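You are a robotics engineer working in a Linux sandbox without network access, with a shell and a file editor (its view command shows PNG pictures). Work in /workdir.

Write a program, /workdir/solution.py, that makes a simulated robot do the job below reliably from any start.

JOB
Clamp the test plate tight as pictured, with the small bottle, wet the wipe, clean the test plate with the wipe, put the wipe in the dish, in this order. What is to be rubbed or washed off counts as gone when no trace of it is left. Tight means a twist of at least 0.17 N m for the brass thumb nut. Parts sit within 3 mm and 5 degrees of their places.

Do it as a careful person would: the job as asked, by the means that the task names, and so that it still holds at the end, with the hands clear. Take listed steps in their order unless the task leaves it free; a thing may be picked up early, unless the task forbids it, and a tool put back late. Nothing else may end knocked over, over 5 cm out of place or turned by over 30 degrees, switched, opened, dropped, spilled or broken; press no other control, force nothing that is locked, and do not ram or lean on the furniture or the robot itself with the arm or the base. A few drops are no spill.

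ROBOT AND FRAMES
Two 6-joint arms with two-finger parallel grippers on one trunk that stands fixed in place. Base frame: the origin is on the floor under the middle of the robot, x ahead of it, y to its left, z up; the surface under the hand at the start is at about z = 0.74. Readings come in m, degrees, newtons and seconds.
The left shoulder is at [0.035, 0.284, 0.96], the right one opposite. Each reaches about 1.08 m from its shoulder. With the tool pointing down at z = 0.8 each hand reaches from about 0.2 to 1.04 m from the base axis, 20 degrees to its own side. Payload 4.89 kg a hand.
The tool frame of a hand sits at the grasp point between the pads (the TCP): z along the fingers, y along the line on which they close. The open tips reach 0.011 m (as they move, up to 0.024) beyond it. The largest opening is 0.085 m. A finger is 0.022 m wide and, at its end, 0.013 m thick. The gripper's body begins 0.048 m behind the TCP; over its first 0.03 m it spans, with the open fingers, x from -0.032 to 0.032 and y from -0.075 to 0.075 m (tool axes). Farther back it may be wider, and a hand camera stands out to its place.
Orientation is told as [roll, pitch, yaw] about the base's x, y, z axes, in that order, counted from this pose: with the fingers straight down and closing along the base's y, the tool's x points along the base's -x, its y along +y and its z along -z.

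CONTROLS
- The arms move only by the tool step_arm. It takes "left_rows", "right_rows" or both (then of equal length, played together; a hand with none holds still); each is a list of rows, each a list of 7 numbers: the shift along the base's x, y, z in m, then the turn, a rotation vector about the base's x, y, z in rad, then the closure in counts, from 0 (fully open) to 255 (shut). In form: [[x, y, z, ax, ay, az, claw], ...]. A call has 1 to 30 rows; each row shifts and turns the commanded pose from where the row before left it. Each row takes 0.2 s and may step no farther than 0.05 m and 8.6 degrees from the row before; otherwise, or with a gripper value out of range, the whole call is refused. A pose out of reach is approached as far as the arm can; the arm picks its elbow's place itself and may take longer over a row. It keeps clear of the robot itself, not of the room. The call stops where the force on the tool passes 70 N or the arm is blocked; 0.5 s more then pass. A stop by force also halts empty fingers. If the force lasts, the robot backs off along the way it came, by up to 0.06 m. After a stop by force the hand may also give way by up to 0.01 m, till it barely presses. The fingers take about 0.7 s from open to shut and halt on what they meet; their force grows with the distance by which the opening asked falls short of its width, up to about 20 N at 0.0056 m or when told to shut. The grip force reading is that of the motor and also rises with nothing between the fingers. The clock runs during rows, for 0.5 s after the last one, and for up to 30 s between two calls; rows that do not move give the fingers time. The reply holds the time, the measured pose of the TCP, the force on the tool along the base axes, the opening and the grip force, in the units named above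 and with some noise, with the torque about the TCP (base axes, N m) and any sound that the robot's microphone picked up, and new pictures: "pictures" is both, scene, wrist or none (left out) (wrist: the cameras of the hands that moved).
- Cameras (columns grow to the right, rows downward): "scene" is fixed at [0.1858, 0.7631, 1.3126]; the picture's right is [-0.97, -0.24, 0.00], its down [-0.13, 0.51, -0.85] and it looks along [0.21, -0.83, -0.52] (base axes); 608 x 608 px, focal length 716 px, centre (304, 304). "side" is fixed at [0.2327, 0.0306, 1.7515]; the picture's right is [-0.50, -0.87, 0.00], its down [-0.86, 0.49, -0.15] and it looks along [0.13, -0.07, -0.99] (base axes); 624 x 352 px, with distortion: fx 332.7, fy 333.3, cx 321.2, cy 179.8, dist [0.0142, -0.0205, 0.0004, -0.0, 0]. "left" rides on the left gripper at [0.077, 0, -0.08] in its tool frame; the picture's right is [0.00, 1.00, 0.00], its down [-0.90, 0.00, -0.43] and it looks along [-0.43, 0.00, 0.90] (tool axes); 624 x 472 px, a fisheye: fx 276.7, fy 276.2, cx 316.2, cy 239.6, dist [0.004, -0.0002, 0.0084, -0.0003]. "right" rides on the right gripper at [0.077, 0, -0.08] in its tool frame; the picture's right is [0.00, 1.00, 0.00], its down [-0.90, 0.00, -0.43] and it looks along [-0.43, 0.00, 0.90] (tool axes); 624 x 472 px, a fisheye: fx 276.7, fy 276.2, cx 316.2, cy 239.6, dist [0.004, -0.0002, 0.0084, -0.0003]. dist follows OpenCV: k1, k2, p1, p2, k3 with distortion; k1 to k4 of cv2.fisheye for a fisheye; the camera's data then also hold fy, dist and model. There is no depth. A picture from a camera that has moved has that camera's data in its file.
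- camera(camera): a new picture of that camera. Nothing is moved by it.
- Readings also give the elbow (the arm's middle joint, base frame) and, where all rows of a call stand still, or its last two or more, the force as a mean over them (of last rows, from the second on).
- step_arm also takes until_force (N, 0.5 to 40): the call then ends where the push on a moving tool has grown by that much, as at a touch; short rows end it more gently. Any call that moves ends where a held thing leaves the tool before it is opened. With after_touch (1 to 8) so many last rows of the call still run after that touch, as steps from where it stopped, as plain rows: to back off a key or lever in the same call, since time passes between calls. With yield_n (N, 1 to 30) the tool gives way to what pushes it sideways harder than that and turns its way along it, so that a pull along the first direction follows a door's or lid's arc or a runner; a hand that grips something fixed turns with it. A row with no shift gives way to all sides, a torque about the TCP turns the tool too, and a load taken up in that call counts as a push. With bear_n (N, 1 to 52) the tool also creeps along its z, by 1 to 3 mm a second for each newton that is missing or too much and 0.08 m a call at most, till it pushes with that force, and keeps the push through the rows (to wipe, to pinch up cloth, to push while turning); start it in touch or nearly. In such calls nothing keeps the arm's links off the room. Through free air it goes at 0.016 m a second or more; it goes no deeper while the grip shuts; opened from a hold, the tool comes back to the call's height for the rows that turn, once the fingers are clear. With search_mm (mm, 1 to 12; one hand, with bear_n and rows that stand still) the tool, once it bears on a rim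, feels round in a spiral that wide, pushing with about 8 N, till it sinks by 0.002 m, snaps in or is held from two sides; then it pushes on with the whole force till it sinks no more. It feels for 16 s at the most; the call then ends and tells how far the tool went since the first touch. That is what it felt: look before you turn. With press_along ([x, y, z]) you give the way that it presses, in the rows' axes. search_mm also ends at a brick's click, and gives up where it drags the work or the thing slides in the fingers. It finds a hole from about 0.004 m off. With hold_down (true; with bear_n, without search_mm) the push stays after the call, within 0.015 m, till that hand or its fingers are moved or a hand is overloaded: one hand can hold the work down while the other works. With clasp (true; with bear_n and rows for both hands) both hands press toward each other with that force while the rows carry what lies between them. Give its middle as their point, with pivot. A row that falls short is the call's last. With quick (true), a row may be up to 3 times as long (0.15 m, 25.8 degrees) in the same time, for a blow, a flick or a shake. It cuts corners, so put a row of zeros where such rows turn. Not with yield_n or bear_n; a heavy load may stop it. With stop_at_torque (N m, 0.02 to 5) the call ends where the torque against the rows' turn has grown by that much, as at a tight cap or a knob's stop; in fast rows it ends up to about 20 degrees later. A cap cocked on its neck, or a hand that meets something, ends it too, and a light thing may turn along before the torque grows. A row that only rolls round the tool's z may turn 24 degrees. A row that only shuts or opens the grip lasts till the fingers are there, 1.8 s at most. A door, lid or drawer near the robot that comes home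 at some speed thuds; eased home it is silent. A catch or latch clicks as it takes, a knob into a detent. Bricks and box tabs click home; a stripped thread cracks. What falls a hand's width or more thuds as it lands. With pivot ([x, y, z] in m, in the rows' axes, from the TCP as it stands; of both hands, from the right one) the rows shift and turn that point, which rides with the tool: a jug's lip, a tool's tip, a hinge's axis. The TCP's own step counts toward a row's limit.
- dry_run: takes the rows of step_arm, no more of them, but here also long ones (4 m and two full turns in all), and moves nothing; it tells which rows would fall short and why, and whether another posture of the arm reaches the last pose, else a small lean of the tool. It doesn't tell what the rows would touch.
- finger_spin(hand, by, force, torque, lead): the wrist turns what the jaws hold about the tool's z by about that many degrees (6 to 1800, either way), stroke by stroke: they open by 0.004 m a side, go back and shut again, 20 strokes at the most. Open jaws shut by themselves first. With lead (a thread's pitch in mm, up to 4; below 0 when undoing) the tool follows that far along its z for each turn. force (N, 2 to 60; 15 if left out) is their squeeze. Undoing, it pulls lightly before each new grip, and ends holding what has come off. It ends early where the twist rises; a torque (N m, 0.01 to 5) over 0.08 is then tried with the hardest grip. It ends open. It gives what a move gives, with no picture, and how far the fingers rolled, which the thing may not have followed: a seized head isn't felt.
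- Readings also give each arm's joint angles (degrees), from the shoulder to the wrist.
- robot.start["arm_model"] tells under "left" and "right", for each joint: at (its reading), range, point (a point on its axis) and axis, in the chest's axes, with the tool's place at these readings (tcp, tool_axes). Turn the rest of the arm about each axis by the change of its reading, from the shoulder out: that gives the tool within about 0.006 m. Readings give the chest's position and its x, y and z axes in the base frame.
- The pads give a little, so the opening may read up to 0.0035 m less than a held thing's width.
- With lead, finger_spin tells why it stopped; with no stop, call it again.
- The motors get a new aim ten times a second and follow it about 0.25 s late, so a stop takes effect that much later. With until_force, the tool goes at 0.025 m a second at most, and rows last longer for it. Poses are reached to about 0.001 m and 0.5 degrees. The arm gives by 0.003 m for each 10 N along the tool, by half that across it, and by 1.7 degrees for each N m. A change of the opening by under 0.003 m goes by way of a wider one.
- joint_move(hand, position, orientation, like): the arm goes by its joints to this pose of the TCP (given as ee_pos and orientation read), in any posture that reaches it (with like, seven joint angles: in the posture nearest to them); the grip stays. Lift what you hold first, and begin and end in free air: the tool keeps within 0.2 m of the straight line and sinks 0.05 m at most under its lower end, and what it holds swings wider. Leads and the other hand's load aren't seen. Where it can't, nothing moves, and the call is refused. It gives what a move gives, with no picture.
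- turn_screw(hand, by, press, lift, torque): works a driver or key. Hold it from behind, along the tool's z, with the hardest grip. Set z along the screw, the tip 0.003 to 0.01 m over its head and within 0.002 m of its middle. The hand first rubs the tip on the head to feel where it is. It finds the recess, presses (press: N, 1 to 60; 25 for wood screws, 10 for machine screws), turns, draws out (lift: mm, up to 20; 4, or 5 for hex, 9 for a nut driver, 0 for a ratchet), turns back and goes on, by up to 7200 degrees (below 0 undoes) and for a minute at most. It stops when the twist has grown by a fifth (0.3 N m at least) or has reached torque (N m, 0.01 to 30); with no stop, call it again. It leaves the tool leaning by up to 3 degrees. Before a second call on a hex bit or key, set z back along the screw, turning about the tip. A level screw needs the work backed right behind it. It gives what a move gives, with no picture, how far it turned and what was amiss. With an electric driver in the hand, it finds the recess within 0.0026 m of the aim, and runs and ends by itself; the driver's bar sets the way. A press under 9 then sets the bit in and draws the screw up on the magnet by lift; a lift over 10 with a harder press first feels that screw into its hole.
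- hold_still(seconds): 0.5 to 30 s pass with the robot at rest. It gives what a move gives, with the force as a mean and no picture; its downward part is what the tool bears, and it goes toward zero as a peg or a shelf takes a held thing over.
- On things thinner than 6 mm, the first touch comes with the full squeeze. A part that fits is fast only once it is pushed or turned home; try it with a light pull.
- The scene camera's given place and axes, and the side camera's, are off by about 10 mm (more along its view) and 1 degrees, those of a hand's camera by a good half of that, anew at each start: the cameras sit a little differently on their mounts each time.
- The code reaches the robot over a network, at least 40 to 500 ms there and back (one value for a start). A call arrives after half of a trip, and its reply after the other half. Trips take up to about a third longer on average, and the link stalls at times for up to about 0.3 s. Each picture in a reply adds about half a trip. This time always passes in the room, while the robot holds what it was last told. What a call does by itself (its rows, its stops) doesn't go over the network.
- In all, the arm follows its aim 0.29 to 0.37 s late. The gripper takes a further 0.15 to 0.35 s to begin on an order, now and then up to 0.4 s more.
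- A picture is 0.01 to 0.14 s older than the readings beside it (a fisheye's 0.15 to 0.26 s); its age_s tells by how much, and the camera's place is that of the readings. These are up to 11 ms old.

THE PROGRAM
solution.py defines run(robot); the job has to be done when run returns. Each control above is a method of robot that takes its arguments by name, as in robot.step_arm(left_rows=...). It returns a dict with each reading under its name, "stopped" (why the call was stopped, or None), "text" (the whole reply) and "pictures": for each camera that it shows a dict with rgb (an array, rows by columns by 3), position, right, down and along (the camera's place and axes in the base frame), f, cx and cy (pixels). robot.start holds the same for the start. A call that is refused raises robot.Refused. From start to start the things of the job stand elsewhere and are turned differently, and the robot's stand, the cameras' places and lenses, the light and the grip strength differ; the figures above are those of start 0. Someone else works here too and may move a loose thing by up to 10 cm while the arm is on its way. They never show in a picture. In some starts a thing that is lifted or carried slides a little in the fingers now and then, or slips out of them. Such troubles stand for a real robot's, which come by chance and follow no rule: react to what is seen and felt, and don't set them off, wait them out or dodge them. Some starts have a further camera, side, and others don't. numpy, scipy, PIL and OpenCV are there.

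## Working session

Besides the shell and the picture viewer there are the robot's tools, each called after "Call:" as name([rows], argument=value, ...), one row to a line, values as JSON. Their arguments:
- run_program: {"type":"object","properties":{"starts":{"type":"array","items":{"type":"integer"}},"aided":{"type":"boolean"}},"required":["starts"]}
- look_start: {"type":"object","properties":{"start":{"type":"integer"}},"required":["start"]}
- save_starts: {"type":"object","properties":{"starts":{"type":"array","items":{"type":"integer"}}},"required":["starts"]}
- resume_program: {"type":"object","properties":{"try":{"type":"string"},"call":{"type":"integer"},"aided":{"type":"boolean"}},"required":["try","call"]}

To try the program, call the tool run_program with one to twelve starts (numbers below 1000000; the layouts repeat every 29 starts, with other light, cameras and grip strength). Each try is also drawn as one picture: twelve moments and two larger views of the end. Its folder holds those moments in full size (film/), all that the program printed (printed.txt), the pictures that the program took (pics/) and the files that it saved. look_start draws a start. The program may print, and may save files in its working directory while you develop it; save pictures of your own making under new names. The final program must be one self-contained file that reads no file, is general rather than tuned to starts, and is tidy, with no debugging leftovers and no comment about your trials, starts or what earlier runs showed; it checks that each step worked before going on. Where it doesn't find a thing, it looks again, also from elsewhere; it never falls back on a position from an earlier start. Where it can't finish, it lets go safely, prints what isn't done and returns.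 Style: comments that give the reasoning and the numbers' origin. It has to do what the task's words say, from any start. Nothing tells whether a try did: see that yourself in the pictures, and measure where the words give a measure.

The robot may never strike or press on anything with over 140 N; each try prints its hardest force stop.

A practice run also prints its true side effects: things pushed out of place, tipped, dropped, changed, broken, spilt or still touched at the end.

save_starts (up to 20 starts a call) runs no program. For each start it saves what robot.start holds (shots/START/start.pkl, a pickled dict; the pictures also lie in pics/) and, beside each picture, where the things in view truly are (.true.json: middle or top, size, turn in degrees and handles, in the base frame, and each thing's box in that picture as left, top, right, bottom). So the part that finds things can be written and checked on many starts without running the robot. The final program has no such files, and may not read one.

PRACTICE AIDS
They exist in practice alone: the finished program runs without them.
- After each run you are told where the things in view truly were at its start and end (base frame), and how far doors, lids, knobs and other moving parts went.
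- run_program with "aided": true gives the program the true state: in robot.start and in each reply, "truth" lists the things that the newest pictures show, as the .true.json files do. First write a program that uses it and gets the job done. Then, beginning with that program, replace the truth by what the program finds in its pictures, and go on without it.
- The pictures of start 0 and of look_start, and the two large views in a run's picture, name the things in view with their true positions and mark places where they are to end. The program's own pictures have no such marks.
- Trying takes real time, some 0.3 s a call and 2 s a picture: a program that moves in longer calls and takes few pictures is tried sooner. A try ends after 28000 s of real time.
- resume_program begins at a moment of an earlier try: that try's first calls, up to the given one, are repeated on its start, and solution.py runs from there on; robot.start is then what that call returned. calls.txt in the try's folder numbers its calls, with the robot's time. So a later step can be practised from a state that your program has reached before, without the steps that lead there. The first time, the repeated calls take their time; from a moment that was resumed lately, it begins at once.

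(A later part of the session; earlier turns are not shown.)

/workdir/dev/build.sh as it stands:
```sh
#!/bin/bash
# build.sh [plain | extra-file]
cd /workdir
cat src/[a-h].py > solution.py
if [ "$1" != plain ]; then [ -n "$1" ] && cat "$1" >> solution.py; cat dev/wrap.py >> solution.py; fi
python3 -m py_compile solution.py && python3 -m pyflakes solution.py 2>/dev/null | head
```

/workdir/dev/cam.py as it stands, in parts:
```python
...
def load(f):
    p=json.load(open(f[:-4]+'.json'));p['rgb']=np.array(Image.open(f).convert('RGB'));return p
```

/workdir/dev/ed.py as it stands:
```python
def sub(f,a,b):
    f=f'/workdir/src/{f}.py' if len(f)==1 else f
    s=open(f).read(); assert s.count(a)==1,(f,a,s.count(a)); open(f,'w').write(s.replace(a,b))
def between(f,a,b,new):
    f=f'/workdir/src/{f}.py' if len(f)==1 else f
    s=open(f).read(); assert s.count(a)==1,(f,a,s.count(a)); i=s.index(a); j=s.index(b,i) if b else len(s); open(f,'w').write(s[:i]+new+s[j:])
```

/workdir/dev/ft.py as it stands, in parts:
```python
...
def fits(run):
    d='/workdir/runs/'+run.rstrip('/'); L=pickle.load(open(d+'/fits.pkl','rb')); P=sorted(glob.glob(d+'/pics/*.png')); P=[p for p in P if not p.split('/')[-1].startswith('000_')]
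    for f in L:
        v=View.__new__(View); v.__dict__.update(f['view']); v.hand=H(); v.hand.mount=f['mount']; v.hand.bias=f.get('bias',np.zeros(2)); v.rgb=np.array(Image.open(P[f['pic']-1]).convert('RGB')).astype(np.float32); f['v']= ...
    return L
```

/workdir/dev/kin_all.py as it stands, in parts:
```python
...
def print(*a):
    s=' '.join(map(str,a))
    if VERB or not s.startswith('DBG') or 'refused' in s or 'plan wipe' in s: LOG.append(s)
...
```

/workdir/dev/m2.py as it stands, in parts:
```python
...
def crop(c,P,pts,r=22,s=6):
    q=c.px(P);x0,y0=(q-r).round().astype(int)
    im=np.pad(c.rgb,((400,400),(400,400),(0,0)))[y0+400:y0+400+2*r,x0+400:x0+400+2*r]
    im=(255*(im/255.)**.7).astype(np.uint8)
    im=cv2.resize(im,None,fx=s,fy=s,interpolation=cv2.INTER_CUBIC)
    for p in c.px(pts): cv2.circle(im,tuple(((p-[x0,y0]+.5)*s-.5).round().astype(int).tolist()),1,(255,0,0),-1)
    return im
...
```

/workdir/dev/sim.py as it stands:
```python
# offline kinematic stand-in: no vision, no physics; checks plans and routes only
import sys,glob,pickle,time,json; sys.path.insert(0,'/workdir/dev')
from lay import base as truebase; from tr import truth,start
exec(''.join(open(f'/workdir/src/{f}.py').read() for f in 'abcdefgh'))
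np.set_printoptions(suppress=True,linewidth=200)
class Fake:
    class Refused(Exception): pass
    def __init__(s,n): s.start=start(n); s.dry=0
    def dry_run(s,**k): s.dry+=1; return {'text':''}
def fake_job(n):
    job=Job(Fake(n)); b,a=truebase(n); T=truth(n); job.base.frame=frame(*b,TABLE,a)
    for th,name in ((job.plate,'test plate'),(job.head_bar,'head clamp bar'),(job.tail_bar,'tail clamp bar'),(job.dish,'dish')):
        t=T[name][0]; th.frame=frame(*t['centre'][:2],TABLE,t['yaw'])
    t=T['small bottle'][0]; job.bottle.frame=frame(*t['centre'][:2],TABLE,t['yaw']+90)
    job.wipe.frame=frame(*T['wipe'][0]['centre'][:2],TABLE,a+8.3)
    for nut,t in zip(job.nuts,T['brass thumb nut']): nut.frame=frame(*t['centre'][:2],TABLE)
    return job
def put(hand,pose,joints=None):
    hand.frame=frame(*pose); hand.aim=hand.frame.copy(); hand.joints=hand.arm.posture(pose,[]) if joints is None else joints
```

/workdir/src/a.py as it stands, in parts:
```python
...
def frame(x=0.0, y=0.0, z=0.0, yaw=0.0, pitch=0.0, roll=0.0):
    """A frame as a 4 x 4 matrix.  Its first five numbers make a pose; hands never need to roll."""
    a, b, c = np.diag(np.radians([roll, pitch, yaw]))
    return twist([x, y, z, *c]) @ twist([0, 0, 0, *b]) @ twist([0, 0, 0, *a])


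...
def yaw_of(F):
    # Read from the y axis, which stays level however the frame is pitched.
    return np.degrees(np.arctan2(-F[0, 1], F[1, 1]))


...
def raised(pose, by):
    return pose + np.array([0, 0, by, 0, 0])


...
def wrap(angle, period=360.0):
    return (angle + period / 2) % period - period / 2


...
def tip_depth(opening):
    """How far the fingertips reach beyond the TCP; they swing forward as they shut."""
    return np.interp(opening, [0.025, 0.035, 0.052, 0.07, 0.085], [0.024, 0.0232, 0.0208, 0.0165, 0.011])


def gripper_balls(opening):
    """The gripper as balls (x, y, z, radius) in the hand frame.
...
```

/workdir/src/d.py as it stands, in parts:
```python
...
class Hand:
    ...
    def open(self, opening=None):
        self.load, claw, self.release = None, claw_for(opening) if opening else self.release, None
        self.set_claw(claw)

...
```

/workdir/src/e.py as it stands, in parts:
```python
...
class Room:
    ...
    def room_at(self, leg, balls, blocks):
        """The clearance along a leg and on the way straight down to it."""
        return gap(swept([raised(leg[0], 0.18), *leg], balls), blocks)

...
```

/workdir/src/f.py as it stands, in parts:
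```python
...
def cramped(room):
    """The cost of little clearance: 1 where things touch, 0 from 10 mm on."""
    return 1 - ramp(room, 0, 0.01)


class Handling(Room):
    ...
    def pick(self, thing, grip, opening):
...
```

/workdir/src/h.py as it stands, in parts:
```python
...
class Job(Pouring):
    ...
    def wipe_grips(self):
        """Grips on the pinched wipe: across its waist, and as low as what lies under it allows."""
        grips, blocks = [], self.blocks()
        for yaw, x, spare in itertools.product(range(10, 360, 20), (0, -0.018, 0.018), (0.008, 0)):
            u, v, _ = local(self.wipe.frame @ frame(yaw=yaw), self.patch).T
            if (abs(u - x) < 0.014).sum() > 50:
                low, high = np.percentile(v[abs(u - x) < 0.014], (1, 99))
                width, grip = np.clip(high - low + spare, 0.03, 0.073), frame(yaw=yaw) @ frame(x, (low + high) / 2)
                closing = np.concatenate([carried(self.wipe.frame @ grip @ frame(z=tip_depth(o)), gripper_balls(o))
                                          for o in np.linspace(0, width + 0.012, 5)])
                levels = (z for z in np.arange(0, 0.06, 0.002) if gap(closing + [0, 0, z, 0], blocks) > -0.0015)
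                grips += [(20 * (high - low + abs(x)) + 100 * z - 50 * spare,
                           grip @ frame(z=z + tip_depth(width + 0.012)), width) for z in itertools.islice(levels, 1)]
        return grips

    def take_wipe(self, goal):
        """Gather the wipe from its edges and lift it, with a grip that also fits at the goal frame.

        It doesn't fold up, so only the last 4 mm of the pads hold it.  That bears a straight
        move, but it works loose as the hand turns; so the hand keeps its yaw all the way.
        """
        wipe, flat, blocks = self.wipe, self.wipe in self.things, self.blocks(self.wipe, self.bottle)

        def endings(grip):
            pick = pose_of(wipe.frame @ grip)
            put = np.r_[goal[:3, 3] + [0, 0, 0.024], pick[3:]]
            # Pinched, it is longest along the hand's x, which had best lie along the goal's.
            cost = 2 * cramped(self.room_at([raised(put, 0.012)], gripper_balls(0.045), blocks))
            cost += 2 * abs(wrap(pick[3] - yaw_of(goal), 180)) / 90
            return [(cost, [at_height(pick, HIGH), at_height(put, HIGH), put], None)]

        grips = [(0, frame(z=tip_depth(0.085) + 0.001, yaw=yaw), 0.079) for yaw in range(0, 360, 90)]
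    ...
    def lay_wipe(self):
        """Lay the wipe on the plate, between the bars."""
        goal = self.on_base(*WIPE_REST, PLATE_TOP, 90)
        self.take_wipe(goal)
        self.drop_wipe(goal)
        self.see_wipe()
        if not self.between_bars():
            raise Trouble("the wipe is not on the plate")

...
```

```bash
cd /workdir; python3 - <<'E'
exec(open('/workdir/dev/ed.py').read())
sub('h','def take_wipe(self, goal):','def take_wipe(self, goal, narrow=False):')
sub('h','''            # Pinched, it is longest along the hand's x, which had best lie along the goal's.
            cost = 2 * cramped(self.room_at([raised(put, 0.012)], gripper_balls(0.045), blocks))
            cost += 2 * abs(wrap(pick[3] - yaw_of(goal), 180)) / 90
''','''            cost = 2 * cramped(self.room_at([raised(put, 0.012)], gripper_balls(0.045), blocks))
            # Pinched, it is longest along the hand's x, which had best lie along a narrow goal.
            cost += narrow * abs(wrap(pick[3] - yaw_of(goal), 180)) / 45
''')
sub('h','self.take_wipe(goal)\n','self.take_wipe(goal, narrow=True)\n')
sub('h','''                grips += [(20 * (high - low + abs(x)) + 100 * z - 50 * spare,
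                           grip @ frame(z=z + tip_depth(width + 0.012)), width) for z in itertools.islice(levels, 1)]
''','''                # A fingertip that lands on the cloth slides over it, so the wipe has to fit in.
                cost = 20 * (high - low + abs(x)) + 3 * (high - low > 0.072) - 50 * spare
                grips += [(cost + 100 * z, grip @ frame(z=z + tip_depth(width + 0.012)), width)
                          for z in itertools.islice(levels, 1)]
''')
E
dev/build.sh; timeout 500 python3 dev/kin_all.py 0 7 20 25 26 13 14 | sed -E 's/plate:.*wet/wet/; s/DBG plan wipe//; s/put \[.*\]//; s/ +/ /g' | awk '/^[0-9]/{printf "\n"} {printf "%s |", $0}' | cut -c1-260
```

```text
0 wet:r13 clean:l4 stow:l6 back:l0 park:l0 rows 2274 shift [24. 19.] | left pick [ 0.302 -0.26 0.752 8.3 -0. ] open 0.085 | left pick [ 0.347 0.049 0.777 10. -0. ] open 0.060 |
7 wet:r12 clean:r3 stow:r6 back:r0 park:r0 rows 1000 shift [30. 0.] | right pick [ 0.402 -0.26 0.752 -81.7 -0. ] open 0.085 | right pick [ 0.447 0.049 0.776 90. -0. ] open 0.063 |
20 wet:l11 clean:l3 stow:l5 back:l0 park:l0 rows 1085 shift [0. 0.] | left pick [ 0.502 -0.26 0.752 -81.7 -0. ] open 0.085 | left pick [ 0.547 0.049 0.776 90. -0. ] open 0.063 |
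25 wet:r9 clean:r2 stow:r5 back:r0 park:r0 rows 1161 shift [30. 0.] | shifted bottle [ 17. -24. 0.] | right pick [ 0.352 -0.16 0.752 -81.7 -0. ] open 0.085 | right pick [ 0.397 0.149 0.776 90. -0. ] open 0.063 |
26 wet:r8 clean:r2 stow:r4 back:r0 park:r0 rows 965 shift [15. 0.] | right pick [ 0.402 -0.26 0.752 8.3 -0. ] open 0.085 | right pick [ 0.447 0.049 0.774 170. -0. ] open 0.071 |
13 wet:r7 clean:r2 stow:r5 back:r0 park:r0 rows 939 shift [0. 0.] | right pick [ 0.402 -0.26 0.752 -81.7 -0. ] open 0.085 | right pick [ 0.447 0.049 0.776 -90. -0. ] open 0.063 |
14 wet:l7 clean:l2 stow:l4 back:l0 park:l0 rows 1057 shift [-13. 7.] | left pick [ 0.383 -0.115 0.752 53.3 -0. ] open 0.085 | left pick [ 0.633 0.072 0.776 -135. -0. ] open 0.063 |
```

Call:
run_program(starts=[26,2,13,16,7,5], aided=true)

```text
start 26: the program ran to its end; ended at 898 s after 242 calls; force stops 0; side effects: none; picture: runs/047_start26/film.png
truly, at the start (base frame, m): test plate middle [0.405, 0.235, 0.749], turned -84.0 degrees; head clamp bar middle [0.545, 0.264, 0.746], turned -85.0 degrees; tail clamp bar middle [0.598, 0.196, 0.747], turned -86.0 degrees; brass thumb nut middle [0.703, 0.177, 0.747], turned -20.0 degrees; brass thumb nut middle [0.665, 0.069, 0.747], turned -15.0 degrees; small bottle middle [0.488, -0.24, 0.813], turned -164.0 degrees; wipe middle [0.402, -0.26, 0.743]; waste top [0.62, -0.191, 0.744], turned -113.0 degrees; small bottle flip lid middle [0.496, -0.269, 0.902], turned to 130.0 degrees (shut 0.0, open 140.0); small bottle cap middle [0.488, -0.24, 0.88], turned -164.0 degrees; scrap tray middle [0.502, 0.455, 0.757], turned -90.0 degrees; keeper cap middle [0.502, 0.59, 0.874], turned -90.0 degrees; dish middle [0.62, -0.191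, 0.751], turned -113.0 degrees; leaflet middle [0.85, -0.087, 0.873], turned -82.0 degrees; gum pipe middle [0.502, 0.695, 0.853], turned -90.0 degrees; steel roller middle [0.502, 0.695, 0.819], turned -90.0 degrees
truly, at the end (base frame, m): test plate middle [0.453, -0.051, 0.765], turned -90.0 degrees; head clamp bar middle [0.505, -0.05, 0.763], turned -90.0 degrees; tail clamp bar middle [0.389, -0.05, 0.764], turned -90.0 degrees; brass thumb nut middle [0.506, -0.11, 0.777], turned -55.0 degrees; brass thumb nut middle [0.506, 0.01, 0.777], turned 138.0 degrees; small bottle middle [0.503, -0.239, 0.813], turned -164.0 degrees; wipe middle [0.623, -0.19, 0.747]; waste top [0.62, -0.191, 0.744], turned -113.0 degrees; steel roller middle [0.502, 0.695, 0.819], turned -90.0 degrees; small bottle flip lid middle [0.511, -0.269, 0.902], turned to 130.1 degrees (shut 0.0, open 140.0); new blue roller middle [0.502, 0.695, 0.786], turned -90.0 degrees; small bottle cap middle [0.503, -0.239, 0.88], turned -164.0 degrees; scrap tray middle [0.502, 0.455, 0.757], turned -90.0 degrees
truly, parts that move: small bottle flip lid turns from 0 (shut) to 140 (open) degrees: 130 at the start, 130 to 130.1 on the way, 130.1 at the end
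[242 898s] Done.

start 2: the program ran to its end; ended at 990 s after 344 calls; force stops 0; side effects: none; picture: runs/047_start2/film.png
truly, at the start (base frame, m): test plate middle [0.327, 0.215, 0.749], turned -93.0 degrees; head clamp bar middle [0.445, 0.253, 0.746], turned -86.0 degrees; tail clamp bar middle [0.516, 0.194, 0.747], turned -91.0 degrees; brass thumb nut middle [0.465, 0.036, 0.747], turned 29.0 degrees; brass thumb nut middle [0.593, 0.202, 0.747], turned 107.0 degrees; small bottle middle [0.557, 0.005, 0.813], turned 102.0 degrees; wipe middle [0.302, -0.26, 0.743]; waste top [0.544, -0.171, 0.744], turned -100.0 degrees; small bottle flip lid middle [0.527, -0.001, 0.902], turned to 130.0 degrees (shut 0.0, open 140.0); small bottle cap middle [0.557, 0.005, 0.88], turned 102.0 degrees; leaflet middle [0.733, -0.031, 0.873], turned -87.0 degrees; dish middle [0.544, -0.171, 0.751], turned -100.0 degrees; keeper cap middle [0.402, 0.59, 0.874], turned -90.0 degrees; scrap tray middle [0.402, 0.455, 0.757], turned -90.0 degrees; gum pipe middle [0.402, 0.695, 0.853], turned -90.0 degrees; leaflet middle [0.691, 0.695, 0.873], turned -90.0 degrees
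truly, at the end (base frame, m): test plate middle [0.353, -0.051, 0.765], turned -90.0 degrees; head clamp bar middle [0.406, -0.051, 0.763], turned -90.0 degrees; tail clamp bar middle [0.289, -0.05, 0.764], turned 90.0 degrees; brass thumb nut middle [0.406, 0.01, 0.777], turned 54.0 degrees; brass thumb nut middle [0.406, -0.11, 0.777], turned -149.0 degrees; small bottle middle [0.559, 0.005, 0.813], turned 101.0 degrees; wipe middle [0.543, -0.17, 0.746]; waste top [0.544, -0.171, 0.744], turned -100.0 degrees; keeper cap middle [0.402, 0.59, 0.874], turned -90.0 degrees; gum pipe middle [0.402, 0.695, 0.853], turned -90.0 degrees; steel roller middle [0.402, 0.695, 0.819], turned -90.0 degrees; keeper cap middle [0.402, 0.8, 0.874], turned -90.0 degrees; new blue roller middle [0.402, 0.695, 0.786], turned -90.0 degrees; scrap tray middle [0.402, 0.455, 0.757], turned -90.0 degrees
truly, parts that move: small bottle flip lid turns from 0 (shut) to 140 (open) degrees: 130 at the start, 130 to 130.1 on the way, 130.1 at the end
[290 857s] Trouble: the dish is not where it was
[296 870s] Trouble: the dish is not where it was
[312 912s] Trouble: the dish is not where it was
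[318 925s] Trouble: the dish is not where it was
[344 990s] Done.

start 13: the program ran to its end; ended at 966 s after 277 calls; force stops 0; side effects: none; picture: runs/047_start13/film.png
truly, at the start (base frame, m): test plate middle [0.437, 0.221, 0.749], turned -91.0 degrees; head clamp bar middle [0.555, 0.261, 0.746], turned -97.0 degrees; tail clamp bar middle [0.644, 0.185, 0.747], turned -72.0 degrees; brass thumb nut middle [0.641, 0.039, 0.747], turned 179.0 degrees; brass thumb nut middle [0.584, -0.053, 0.747], turned -96.0 degrees; small bottle middle [0.586, -0.286, 0.813], turned -124.0 degrees; wipe middle [0.402, -0.26, 0.743]; waste top [0.626, -0.164, 0.744], turned -96.0 degrees; small bottle flip lid middle [0.612, -0.303, 0.902], turned to 130.0 degrees (shut 0.0, open 140.0); small bottle cap middle [0.586, -0.286, 0.88], turned -124.0 degrees; dish middle [0.626, -0.164, 0.751], turned -96.0 degrees; keeper cap middle [0.502, 0.59, 0.874], turned -90.0 degrees; scrap tray middle [0.502, 0.455, 0.757], turned -90.0 degrees; leaflet middle [0.84, 0.085, 0.873], turned -87.0 degrees; light switch rocker middle [0.996, -0.42, 1.143], turned to 7.0 degrees (shut -7.0, open 7.0); gum pipe middle [0.502, 0.695, 0.853], turned -90.0 degrees
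truly, at the end (base frame, m): test plate middle [0.453, -0.049, 0.765], turned -90.0 degrees; head clamp bar middle [0.507, -0.051, 0.763], turned -90.0 degrees; tail clamp bar middle [0.389, -0.05, 0.766], turned -90.0 degrees; brass thumb nut middle [0.506, -0.11, 0.777], turned -57.0 degrees; brass thumb nut middle [0.506, 0.01, 0.777], turned 49.0 degrees; small bottle middle [0.585, -0.287, 0.813], turned -124.0 degrees; wipe middle [0.627, -0.173, 0.746]; waste top [0.626, -0.164, 0.744], turned -96.0 degrees; keeper cap middle [0.502, 0.59, 0.874], turned -90.0 degrees; gum pipe middle [0.502, 0.695, 0.853], turned -90.0 degrees; steel roller middle [0.502, 0.695, 0.819], turned -90.0 degrees; new blue roller middle [0.502, 0.695, 0.786], turned -90.0 degrees; small bottle flip lid middle [0.611, -0.304, 0.902], turned to 130.1 degrees (shut 0.0, open 140.0); scrap tray middle [0.502, 0.455, 0.757], turned -90.0 degrees; small bottle cap middle [0.585, -0.287, 0.88], turned -124.0 degrees
truly, parts that move: small bottle flip lid turns from 0 (shut) to 140 (open) degrees: 130 at the start, 130 to 130.1 on the way, 130.1 at the end; light switch rocker turns from -7 (shut) to 7 (open) degrees: 7 at the start, 7 to 7 on the way, 7 at the end
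[99 378s] Trouble: the nut is not where it was
[242 873s] Trouble: the dish has been turned
[248 888s] Trouble: the dish has been turned
[277 966s] Done.

start 16: the program ran to its end; ended at 428 s after 138 calls; force stops 0; side effects: none; picture: runs/047_start16/film.png
truly, at the start (base frame, m): test plate middle [0.732, 0.214, 0.749], turned 138.0 degrees; head clamp bar middle [0.827, 0.116, 0.746], turned -133.0 degrees; tail clamp bar middle [0.873, 0.088, 0.747], turned -129.0 degrees; brass thumb nut middle [0.488, -0.17, 0.747], turned -143.0 degrees; brass thumb nut middle [0.74, -0.054, 0.747], turned 134.0 degrees; small bottle middle [0.447, -0.218, 0.813], turned 163.0 degrees; wipe middle [0.383, -0.115, 0.743]; waste top [0.634, -0.213, 0.744], turned -148.0 degrees; small bottle flip lid middle [0.439, -0.248, 0.902], turned to 130.0 degrees (shut 0.0, open 140.0); small bottle cap middle [0.447, -0.218, 0.88], turned 163.0 degrees; dish middle [0.634, -0.213, 0.751], turned -148.0 degrees; leaflet middle [0.836, -0.304, 0.873], turned -129.0 degrees; scrap tray middle [0.96, 0.32, 0.757], turned -135.0 degrees
truly, at the end (base frame, m): test plate middle [0.567, -0.002, 0.765], turned -135.0 degrees; head clamp bar middle [0.606, -0.04, 0.763], turned -135.0 degrees; tail clamp bar middle [0.873, 0.088, 0.747], turned -129.0 degrees; brass thumb nut middle [0.488, -0.17, 0.747], turned -143.0 degrees; brass thumb nut middle [0.648, 0.003, 0.777], turned 114.0 degrees; small bottle middle [0.447, -0.218, 0.813], turned 163.0 degrees; wipe middle [0.383, -0.115, 0.743]; waste top [0.634, -0.213, 0.744], turned -148.0 degrees; light switch rocker middle [0.69, -0.648, 1.143], turned to 7.0 degrees (shut -7.0, open 7.0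); small bottle flip lid middle [0.438, -0.248, 0.902], turned to 130.0 degrees (shut 0.0, open 140.0); small bottle cap middle [0.447, -0.218, 0.88], turned 163.0 degrees
truly, parts that move: small bottle flip lid turns from 0 (shut) to 140 (open) degrees: 130 at the start, 130 to 130 on the way, 130 at the end; light switch rocker turns from -7 (shut) to 7 (open) degrees: 7 at the start, 7 to 7 on the way, 7 at the end
[106 378s] Trouble: the fingers met something beside the nut
[112 386s] Trouble: the fingers met something beside the nut
[118 395s] Trouble: the fingers met something beside the nut
[124 404s] Trouble: the fingers met something beside the nut
[130 413s] Trouble: the fingers met something beside the nut
[136 421s] Trouble: the fingers met something beside the nut
[138 428s] Not done: tighten the right nut; click the red bar on; wet the wipe; clean the plate; put the wipe in the dish

start 7: the program ran to its end; ended at 1130 s after 349 calls; force stops 0; side effects: pc bottle flip was changed; picture: runs/047_start7/film.png
truly, at the start (base frame, m): test plate middle [0.449, 0.211, 0.749], turned -90.0 degrees; head clamp bar middle [0.558, 0.27, 0.746], turned -92.0 degrees; tail clamp bar middle [0.652, 0.139, 0.747], turned -93.0 degrees; brass thumb nut middle [0.512, -0.315, 0.747], turned 61.0 degrees; brass thumb nut middle [0.571, 0.069, 0.747], turned -158.0 degrees; small bottle middle [0.481, -0.232, 0.813], turned 159.0 degrees; wipe middle [0.402, -0.26, 0.743]; waste top [0.658, -0.19, 0.744], turned -171.0 degrees; small bottle flip lid middle [0.47, -0.261, 0.902], turned to 130.0 degrees (shut 0.0, open 140.0); small bottle cap middle [0.481, -0.232, 0.88], turned 159.0 degrees; dish middle [0.658, -0.19,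 0.751], turned -171.0 degrees; leaflet middle [0.818, 0.116, 0.873], turned -86.0 degrees; scrap tray middle [0.502, 0.455, 0.757], turned -90.0 degrees; keeper cap middle [0.502, 0.59, 0.874], turned -90.0 degrees
truly, at the end (base frame, m): test plate middle [0.453, -0.049, 0.765], turned -90.0 degrees; head clamp bar middle [0.506, -0.05, 0.763], turned -90.0 degrees; tail clamp bar middle [0.389, -0.05, 0.764], turned 90.0 degrees; brass thumb nut middle [0.506, -0.11, 0.777], turned 36.0 degrees; brass thumb nut middle [0.506, 0.01, 0.777], turned 169.0 degrees; small bottle middle [0.51, -0.236, 0.813], turned 152.0 degrees; wipe middle [0.441, 0.042, 0.759]; waste top [0.658, -0.19, 0.744], turned -171.0 degrees; gum pipe middle [0.502, 0.695, 0.853], turned -90.0 degrees; keeper cap middle [0.502, 0.8, 0.874], turned -90.0 degrees; small bottle flip lid middle [0.495, -0.265, 0.899], turned to 140.0 degrees (shut 0.0, open 140.0); scrap tray middle [0.502, 0.455, 0.757], turned -90.0 degrees; small bottle cap middle [0.51, -0.236, 0.88], turned 152.0 degrees
truly, parts that move: small bottle flip lid turns from 0 (shut) to 140 (open) degrees: 130 at the start, 130 to 140 on the way, 140 at the end
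[126 583s] Trouble: the red bar is not where it was
[204 762s] Trouble: the fingers have missed the wipe
[221 797s] Trouble: the fingers have missed the wipe
[238 831s] Trouble: the fingers have missed the wipe
[298 998s] Trouble: the dish has been turned
[304 1012s] Trouble: the dish has been turned
[320 1052s] Trouble: the dish has been turned
[326 1066s] Trouble: the dish has been turned
[342 1112s] Trouble: the dish is not where it was
[348 1125s] Trouble: the dish is not where it was
[349 1130s] Not done: put the wipe in the dish

start 5: the program ran to its end; ended at 1161 s after 329 calls; force stops 0; side effects: none; picture: runs/047_start5/film.png
truly, at the start (base frame, m): test plate middle [0.45, 0.207, 0.749], turned -38.0 degrees; head clamp bar middle [0.665, 0.158, 0.746], turned 85.0 degrees; tail clamp bar middle [0.609, 0.211, 0.747], turned -93.0 degrees; brass thumb nut middle [0.663, -0.006, 0.747], turned -86.0 degrees; brass thumb nut middle [0.498, -0.159, 0.747], turned -71.0 degrees; small bottle middle [0.514, -0.247, 0.813], turned -29.0 degrees; wipe middle [0.402, -0.21, 0.743]; waste top [0.627, -0.157, 0.744], turned -89.0 degrees; small bottle flip lid middle [0.529, -0.22, 0.902], turned to 130.0 degrees (shut 0.0, open 140.0); small bottle cap middle [0.514, -0.247, 0.88], turned -29.0 degrees; dish middle [0.627, -0.157, 0.751], turned -89.0 degrees; leaflet middle [0.823, 0.003, 0.873], turned -86.0 degrees; light switch rocker middle [0.996, -0.37, 1.143], turned to 7.0 degrees (shut -7.0, open 7.0); scrap tray middle [0.502, 0.505, 0.757], turned -90.0 degrees; keeper cap middle [0.502, 0.64, 0.874], turned -90.0 degrees
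truly, at the end (base frame, m): test plate middle [0.453, 0.0, 0.765], turned -90.0 degrees; head clamp bar middle [0.506, 0.0, 0.763], turned 90.0 degrees; tail clamp bar middle [0.389, 0.0, 0.764], turned -90.0 degrees; brass thumb nut middle [0.506, 0.06, 0.777], turned 78.0 degrees; brass thumb nut middle [0.506, -0.06, 0.777], turned 2.0 degrees; small bottle middle [0.513, -0.248, 0.813], turned -30.0 degrees; wipe middle [0.626, -0.147, 0.746]; waste top [0.627, -0.157, 0.744], turned -89.0 degrees; keeper cap middle [0.502, 0.64, 0.874], turned -90.0 degrees; gum pipe middle [0.502, 0.745, 0.853], turned -90.0 degrees; steel roller middle [0.502, 0.745, 0.819], turned -90.0 degrees; scrap tray middle [0.502, 0.505, 0.757], turned -90.0 degrees; small bottle cap middle [0.513, -0.248, 0.88], turned -30.0 degrees; new blue roller middle [0.502, 0.745, 0.786], turned -90.0 degrees; small bottle flip lid middle [0.529, -0.221, 0.902], turned to 130.0 degrees (shut 0.0, open 140.0)
truly, parts that move: small bottle flip lid turns from 0 (shut) to 140 (open) degrees: 130 at the start, 130 to 130 on the way, 130 at the end; light switch rocker turns from -7 (shut) to 7 (open) degrees: 7 at the start, 7 to 7 on the way, 7 at the end
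[272 1022s] Trouble: the dish is not where it was
[278 1037s] Trouble: the dish is not where it was
[296 1083s] Trouble: the dish is not where it was
[329 1161s] Done.
```

```bash
cd /workdir; for s in 26 2 13 7 5; do echo == $s; grep -E "tips|pinch|DBG stopped|DBG wipe|smear|plan wipe|press h|heard|check dish" runs/047_start$s/dbg.txt | cut -c1-120 | sed 's/np.float64//g; s/; the commanded.*//; s/DBG //; s/ p[0-9]* [0-9]*s\]/]/; s/put \[.*//; s/ \+/ /g' | tr '\n' '|' | cut -c1-1900; echo; done
```

```text
== 26
[69] press height 0.0 F [0.9, 0.3, -0.3]|[127] heard snap|[133] press height 1.4 F [0.1, 0.1, -0.1]|[172] plan wipe left pick [ 0.402 -0.26 0.752 7.889 -0. ] |[180] tips -0.2|[191] pinch 0.0217 3.8|[197] wipe [-0.0055 0.0987 0. ] [36]|[205] wipe [-0.0064 0.0996 0. ] [33]|[207] smear [-0.009 0.016 0.025] 1.0|[215] wipe [-0.0087 0.0987 0. ] [32]|[217] smear [-0.006 0.018 0.025] 1.0|[219] check dish q=0.92 moved [-0.1 0.5 0. ] -0.20|[220] wipe [-0.0094 0.0983 0. ] [33]|[221] plan wipe left pick [ 0.443 0.048 0.779 -170.144 -0. ] |[223] tips 16.1|[231] pinch 0.0183 5.6|[233] check dish q=0.80 moved [-0.1 -0.6 0. ] -0.05|[240] check dish q=0.91 moved [0.1 0.4 0. ] 0.01|[241] wipe [ 0.1697 -0.1422 0. ] [48]|

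== 2
[68] press height 0.3 F [-0.5, -0.2, -0.6]|[128] heard snap|[134] press height 0.2 F [-1.1, -0.1, -0.4]|[229] plan wipe left pick [ 0.302 -0.26 0.752 -172.108 -0. ] |[237] tips -0.2|[248] pinch 0.0217 4.2|[254] wipe [-0.0039 0.0988 0. ] [36]|[262] wipe [-0.007 0.1016 0. ] [33, 8]|[264] smear [0.006 0.03 0.04 ] 1.0|[272] wipe [-0.0059 0.0988 0. ] [33]|[274] smear [0.004 0.027 0.04 ] 1.0|[276] check dish q=0.91 moved [-0.2 0.1 0. ] 0.01|[277] wipe [-0.0061 0.0993 0. ] [33]|[278] plan wipe left pick [ 0.346 0.047 0.778 9.889 -0. ] |[280] tips 16.5|[288] pinch 0.0196 5.2|[290] check dish q=0.00 moved [0.2 0. 0. ] 0.22|[296] check dish q=0.16 moved [2.3 3.7 0. ] 6.73|[298] check dish q=0.93 moved [0. 0. 0.] 0.26|[299] wipe [-0.0066 0.1009 0. ] [32]|[300] plan wipe left pick [ 0.346 0.05 0.779 -170.111 -0. ] |[302] tips 16.6|[310] pinch 0.019 5.3|[312] check dish q=0.00 moved [ 0.2 -0. 0. ] 0.13|[318] check dish q=0.04 moved [-0.5 -1.3 0. ] -1.08|[320] check dish q=0.91 moved [ 0.2 -0.3 0. ] -0.27|[321] wipe [-0.0047 0.1025 0. ] [31, 16]|[322] plan wipe left pick [ 0.349 0.05 0.777 29.889 -0. ] |[324] tips 17.0|[333] pinch 0.0178 5.7|[335] check dish q=0.89 moved [0.1 0.5 0. ] 0.14|[342] check dish q=0.91 moved [-0.4 -0.7 0. ] -0.06|[343] wipe [ 0.1881 -0.1223 0. ] [43]|

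== 13
[71] press height 1.1 F [-0.6, 0.5, -0.3]|[137] heard snap|[143] press height 0.3 F [0.3, -0.3, -0.3]|[179] plan wipe left pick [ 0.402 -0.26 0.752 -82.153 -0. ] |[187] tips -0.3|[198] pinch 0.0239 2.8|[204] wipe [-0.0062 0.1015 0. ] [37, 18]|[212] wipe [-0.0047 0.0984 0. ] [38]|[214] smear [-0.001 0.023 0.033] 0.9836956521739131|[222] wipe [-0.0056 0.1007 0. ] [37]|[224] smear [-0.007 0.018 0.029] 0.9931716833890747|[226] check dish q=0.93 moved [-0.4 0.5 0. ] -0.19|[227] wipe [-0.0052 0.1011 0. ] [35]|[228] plan wipe left pick [ 0.447 0.051 0.774 109.853 -0. ] |[230] tips 27.4|[240] pinch 0.0211 4.6|[242] check dish q=0.00 moved [-0. -0.8 0. ] 0.09|[245] heard pop|[248] check dish q=0.49 moved [ 0.8 -0.1 0. ] 0.16|[250] check dish q=0.91 moved [ 0.8 -0.3 0. ] -0.14|[251] wipe [-0.0074 0.1034 0. ] [36]|[252] plan wipe left pick [ 0.447 0.056 0.77 129.853 -0. ] |[254] tips 26.6|[265] pinch 0.022 7.2|[267] check dish q=0.80 moved [-0.5 -0.2 0. ] 0.13|[275] check dish q=0.91 moved [0.1 0.2 0. ] -0.11|[276] wipe [ 0.1737 -0.1263 0. ] [34, 19]|

== 7
[77] press height 0.9 F [0.1, 0.1, 0.2]|[139] heard snap|[145] press height 0.3 F [0.3, -0.6, 0.0]|[184] plan wipe left pick [ 0.402 -0.26 0.752 7.907 -0. ] |[192] tips 0.2|[203] pinch 0.0211 0.1|[206] wipe [-0.0634 -0.2138 0. ] [48]|[207] plan wipe left pick [ 0.388 -0.264 0.753 9.939 -0. ] |[209] tips -0.0|[220] pinch 0.0161 0.3|[223] wipe [-0.0673 -0.2107 0. ] [46]|[224] plan wipe left pick [ 0.385 -0.261 0.753 9.939 -0. ] |[226] tips 0.1|[237] pinch 0.0163 0.5|[240] wipe [-0.0687 -0.2078 0. ] [45]|[241] plan wipe left pick [ 0.363 -0.259 0.751 -150.061 -0. ] |[243] tips 0.0|[254] pinch 0.0194 3.3|[260] wipe [0.0149 0.1114 0. ] [33]|[268] wipe [-0.0054 0.0975 0. ] [39]|[270] smear [0.001 0.025 0.036] 1.0|[278] wipe [-0.0058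 0.0987 0. ] [39]|[280] smear [-0.01 0.027 0.039] 1.0|[282] check dish q=0.91 moved [-0.1 0.7 0. ] 0.02|[283] wipe [-0.0035 0.0985 0. ] [40]|[284] plan wipe left pick [ 0.45 0.045 0.773 29.939 -0. ] |[286] tips 16.5|[296] pinch 0.018 3.8|[298] check dish q=0.00 moved [-0. -0.6 0. ] -0.13|[304] check dish q=0.49 moved [ 0.3 -0.4 0. ] 0.07|[306] check dish q=0.92 moved [-0.1 0.1 0. ] 0.01|[307] wipe [-0.0094 0.0952 0. ] [31]|[308] plan wipe left pick [ 0.443 0.044 0.778 -150.061 -0. ] |[310] tips 16.4|[318] pinch 0.0189 3.7|[320] check dish q=0.00 moved [0. 0. 0.] 0.05|[326] check dish q=0.34 moved [-0.4 1. 0. ] 0.15|[328] check dish q=0.92 moved [-0.2 -0. 0. ] -0.03|[329] wipe [-0.0112 0.0954 0. ] [30]|[330] plan wipe left pick [ 0.441 0.045 0.778 -170.061 -0. ] |[332] tips 16.4|[340] pinch 0.0198 3.0|[342] check dish q=0.00 moved [-0. 0.2 0. ] 0.01|[348] check dish q=0.17 moved [6.4 4.2 0. ] 4.65|

== 5
[104] press height 1.1 F [0.2, 0.3, -0.7]|[170] heard snap|[176] press height 1.1 F [-0.3, 0.9, 0.7]|[210] plan wipe left pick [ 0.402 -0.21 0.752 -82.058 -0. ] |[218] tips -0.2|[229] pinch 0.0229 3.4|[235] wipe [-0.0061 0.0974 0. ] [35]|[243] wipe [-0.0042 0.0982 0. ] [36]|[245] smear [-0.001 0.04 0.067] 0.9850891861761427|[253] wipe [-0.0053 0.099 0. ] [35]|[255] smear [0.006 0.046 0.069] 0.9931716833890747|[257] check dish q=0.89 moved [-0.4 -0. 0. ] -0.28|[258] wipe [0.0007 0.0982 0. ] [39]|[259] plan wipe left pick [ 0.447 0.116 0.773 89.922 -0. ] |[261] tips 15.9|[270] pinch 0.0206 3.5|[272] check dish q=0.00 moved [ 0. -0.3 0. ] -0.05|[278] check dish q=0.00 moved [-0. 3. 0.] 0.44|[280] check dish q=0.91 moved [0.4 0. 0. ] -0.05|[281] wipe [-0.0031 0.0967 0. ] [31]|[282] plan wipe left pick [ 0.449 0.097 0.774 -70.078 -0. ] |[284] tips 16.6|[287] stopped stopped in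 row 2 (left hand): the held thing left the tool|[294] pinch 0.0209 5.0|[296] check dish q=0.00 moved [0.1 0.2 0. ] 0.24|[304] check dish q=0.91 moved [ 0.1 -0.2 0. ] -0.06|[305] wipe [0.001 0.0951 0. ] [38]|[306] plan wipe left pick [ 0.452 0.094 0.772 -50.078 -0. ] |[308] tips 16.7|[318] pinch 0.0206 7.1|[320] check dish q=0.60 moved [0.6 0.7 0. ] 0.20|[327] check dish q=0.91 moved [-0.4 -0.3 0. ] -0.10|[328] wipe [ 0.1743 -0.141 0. ] [27, 76]|
```

```bash
cd /workdir; sed -n '/^\[9[5-9] /p; /^\[10[0-9] /p; /^\[11[0-2] /p' runs/047_start16/dbg.txt | cut -c1-170; echo; grep -E "red bar|press|sounds" runs/047_start13/dbg.txt | cut -c1-200 | tail -12; echo; grep -E "plan bottle|check bottle|find bottle|cap|grasp|Trouble" runs/047_start7/dbg.txt | cut -c1-200 | head -14
```

```text
[95 p36 326s] DBG nut q=0.97 [0.07 0.14 1.25]
[97 p36 358s] DBG spin the twist at the wrist rose to the torque asked for 393.0 4 [  0.6478   0.0036   0.801  -84.1     -0.    ] 0.0
[99 p37 366s] DBG nut q=0.97 [0.1  0.13 0.43]
[102 p37 368s] DBG plan nut left pick [ 0.487 -0.17   0.77  89.814 -0.   ] put [ 0.563 -0.082  0.806 -0.186 -0.   ] open 0.037
[103 p38 373s] DBG check nut q=0.78 moved [0.5 0.7 0. ] 0.00
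[104 p39 374s] DBG check nut q=0.94 moved [-0.1 -0.2  0. ] 0.00
[106 p39 378s] Trouble: the fingers met something beside the nut
[108 p39 379s] DBG plan nut left pick [ 0.488 -0.17   0.77  89.814 -0.   ] put [ 0.563 -0.082  0.806 59.814 -0.   ] open 0.037
[109 p40 381s] DBG check nut q=0.74 moved [0.1 0.1 0. ] 0.00
[110 p41 383s] DBG check nut q=0.97 moved [-0.2 -0.2  0. ] 0.00
[112 p41 386s] Trouble: the fingers met something beside the nut

[71 p28 165s] DBG press height 1.1 F [-0.6, 0.5, -0.3]
[124 p46 575s] DBG plan red bar left pick [  0.651   0.167   0.768 108.285  -0.   ] put [ 0.389 -0.069  0.785 89.853 -0.   ] open 0.030
[125 p47 579s] DBG check red bar q=0.95 moved [-0.1  0.8  0. ] -0.06
[126 p48 581s] DBG check red bar q=0.95 moved [-0.1  0.1  0. ] 0.02
[131 p49 590s] DBG hold red bar q=0.91 reach 0.003 [ 19.9   0.2 -28.3] [-0.27  0.47] roll 0.09 op 0.0182 f 21.5
[132 p50 593s] DBG hold red bar q=0.91 reach 0.003 [ 20.2   0.5 -27.6] [-0.27  0.31] roll 0.09 op 0.0182 f 21.7
[134 p50 596s] DBG thread red bar try 0 touched True sunk -1.5 at [-1.   -0.04 12.42] yaw 0.08 F [-2.0, -0.4, -1.0]
[135 p51 598s] DBG hold red bar q=0.91 reach 0.003 [ 20.    0.4 -27.7] [-0.25  0.34] roll 0.09 op 0.0182 f 21.8
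[137 p51 603s] DBG thread red bar try 1 touched True sunk 9.2 at [-0.39  0.3   1.67] yaw 0.00 F [-1.1, -2.2, -2.0]
[143 p51 617s] DBG press height 0.3 F [0.3, -0.3, -0.3]
[146 p52 621s] DBG check red bar q=0.95 moved [-0.6 -0.   0. ] -0.02
[146 p52 621s] DBG sounds snap

[13 p7 22s] DBG find bottle merit 0.39 [   0.4815   -0.2328    0.74   -111.9743   -0.    ]
[36 p18 67s] DBG find bottle merit 0.42 [   0.4814   -0.2331    0.74   -112.0608   -0.    ]
[126 p46 583s] Trouble: the red bar is not where it was
[152 p53 634s] DBG check bottle q=0.85 moved [ 1.2 -2.7  0. ] -8.00
[156 p54 650s] DBG plan bottle right [  0.542  -0.27    0.868 149.939 -60.   ] [  0.39   -0.214   0.9   -75.    -60.   ] [  0.512  -0.235   0.828 149.939 -60.   ]
[157 p55 656s] DBG cap 0.90 0.00
[166 p55 671s] DBG grasp 119 0.0492 12.0
[180 p57 715s] DBG check bottle q=0.83 moved [1.7 2.6 0. ] 4.00
[204 p62 762s] Trouble: the fingers have missed the wipe
[221 p63 797s] Trouble: the fingers have missed the wipe
[238 p64 831s] Trouble: the fingers have missed the wipe
[298 p73 998s] Trouble: the dish has been turned
[304 p74 1012s] Trouble: the dish has been turned
[320 p77 1052s] Trouble: the dish has been turned
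```

```bash
cd /workdir; cat > dev/tl.py <<'E'
import sys,pickle
last=None
for f in pickle.load(open(f'/workdir/runs/{sys.argv[1]}/fits.pkl','rb')):
    for t in f['truth']:
        if t['name']==sys.argv[2]:
            k=(t.get('centre'),t.get('yaw'),t.get('angle'),t.get('turned_to'))
            if k!=last: print(f['call'],f['pic'],{a:b for a,b in t.items() if a not in('box','name','size','corners')}); last=k
E
python3 dev/tl.py 047_start7 "small bottle flip lid" | cut -c1-150 | head; grep -E "plan (nut|red|silver|plate)" runs/047_start7/dbg.txt | cut -c1-140; ls runs/047_start16/film; python3 - <<'E'
from PIL import Image
import glob,numpy as np
P=[p for p in sorted(glob.glob('/workdir/runs/047_start16/pics/*.png')) if '/000_' not in p]
F=sorted(glob.glob('/workdir/runs/047_start16/film/*'))
ims=[Image.open(P[38]).convert('RGB'),Image.open([f for f in F if f.split('/')[-1].startswith('10_')][0]).convert('RGB')]
print([i.size for i in ims])
pa=[Image.open(f'/workdir/runs/047_start7/patch_{n}.png').convert('RGB').crop((0,0,135,135)).resize((270,270)) for n in (206,223,240)]
W=Image.new('RGB',(624+ims[1].width,max(ims[1].height,472+200)));W.paste(ims[0],(0,0));W.paste(ims[1],(624,0))
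for k,p in enumerate(pa): W.paste(p.resize((200,200)),(k*205,472))
W.save('/workdir/pics/m.png')
E
```

```text
2 2 {'centre': [0.47, -0.261, 0.902], 'handles': [[0.465, -0.272, 0.914]], 'moves': 'turns', 'axis': [0.93, -0.37, 0.0], 'pivot': [0.475, -0.248, 0.89
110 40 {'centre': [0.463, -0.261, 0.899], 'handles': [[0.456, -0.274, 0.91]], 'moves': 'turns', 'axis': [0.88, -0.47, 0.0], 'pivot': [0.47, -0.248, 0.
180 57 {'centre': [0.495, -0.265, 0.899], 'handles': [[0.488, -0.277, 0.91]], 'moves': 'turns', 'axis': [0.88, -0.47, 0.0], 'pivot': [0.502, -0.251, 0
[37 p18 67s] DBG plan plate left pick [  0.524   0.21    0.768 -90.403  -0.   ] put [  0.527  -0.05    0.784 -90.061  -0.   ] open 0.007
[52 p23 115s] DBG plan silver bar left pick [ 0.558  0.269  0.77  87.556 -0.   ] put [ 0.506 -0.05   0.786 89.939 -0.   ] open 0.034
[81 p30 170s] DBG plan nut left pick [  0.571   0.069   0.77  179.939  -0.   ] put [ 0.506  0.01   0.806 -0.061 -0.   ] open 0.037
[103 p37 380s] DBG plan nut left pick [  0.512  -0.316   0.77  -15.061  -0.   ] put [  0.506  -0.11    0.806 -15.061  -0.   ] open 0.037
[124 p44 576s] DBG plan red bar left pick [ 0.651  0.119  0.768 87.04  -0.   ] put [ 0.389 -0.07   0.785 89.939 -0.   ] open 0.030
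[128 p46 585s] DBG plan red bar left pick [ 0.639  0.181  0.768 87.205 -0.   ] put [  0.389  -0.03    0.785 -90.061  -0.   ] open 0.030
00_0s.png
01_16s.png
02_40s.png
03_54s.png
04_86s.png
05_110s.png
06_134s.png
07_159s.png
08_187s.png
09_245s.png
10_378s.png
11_428s.png
[(624, 472), (640, 400)]
```

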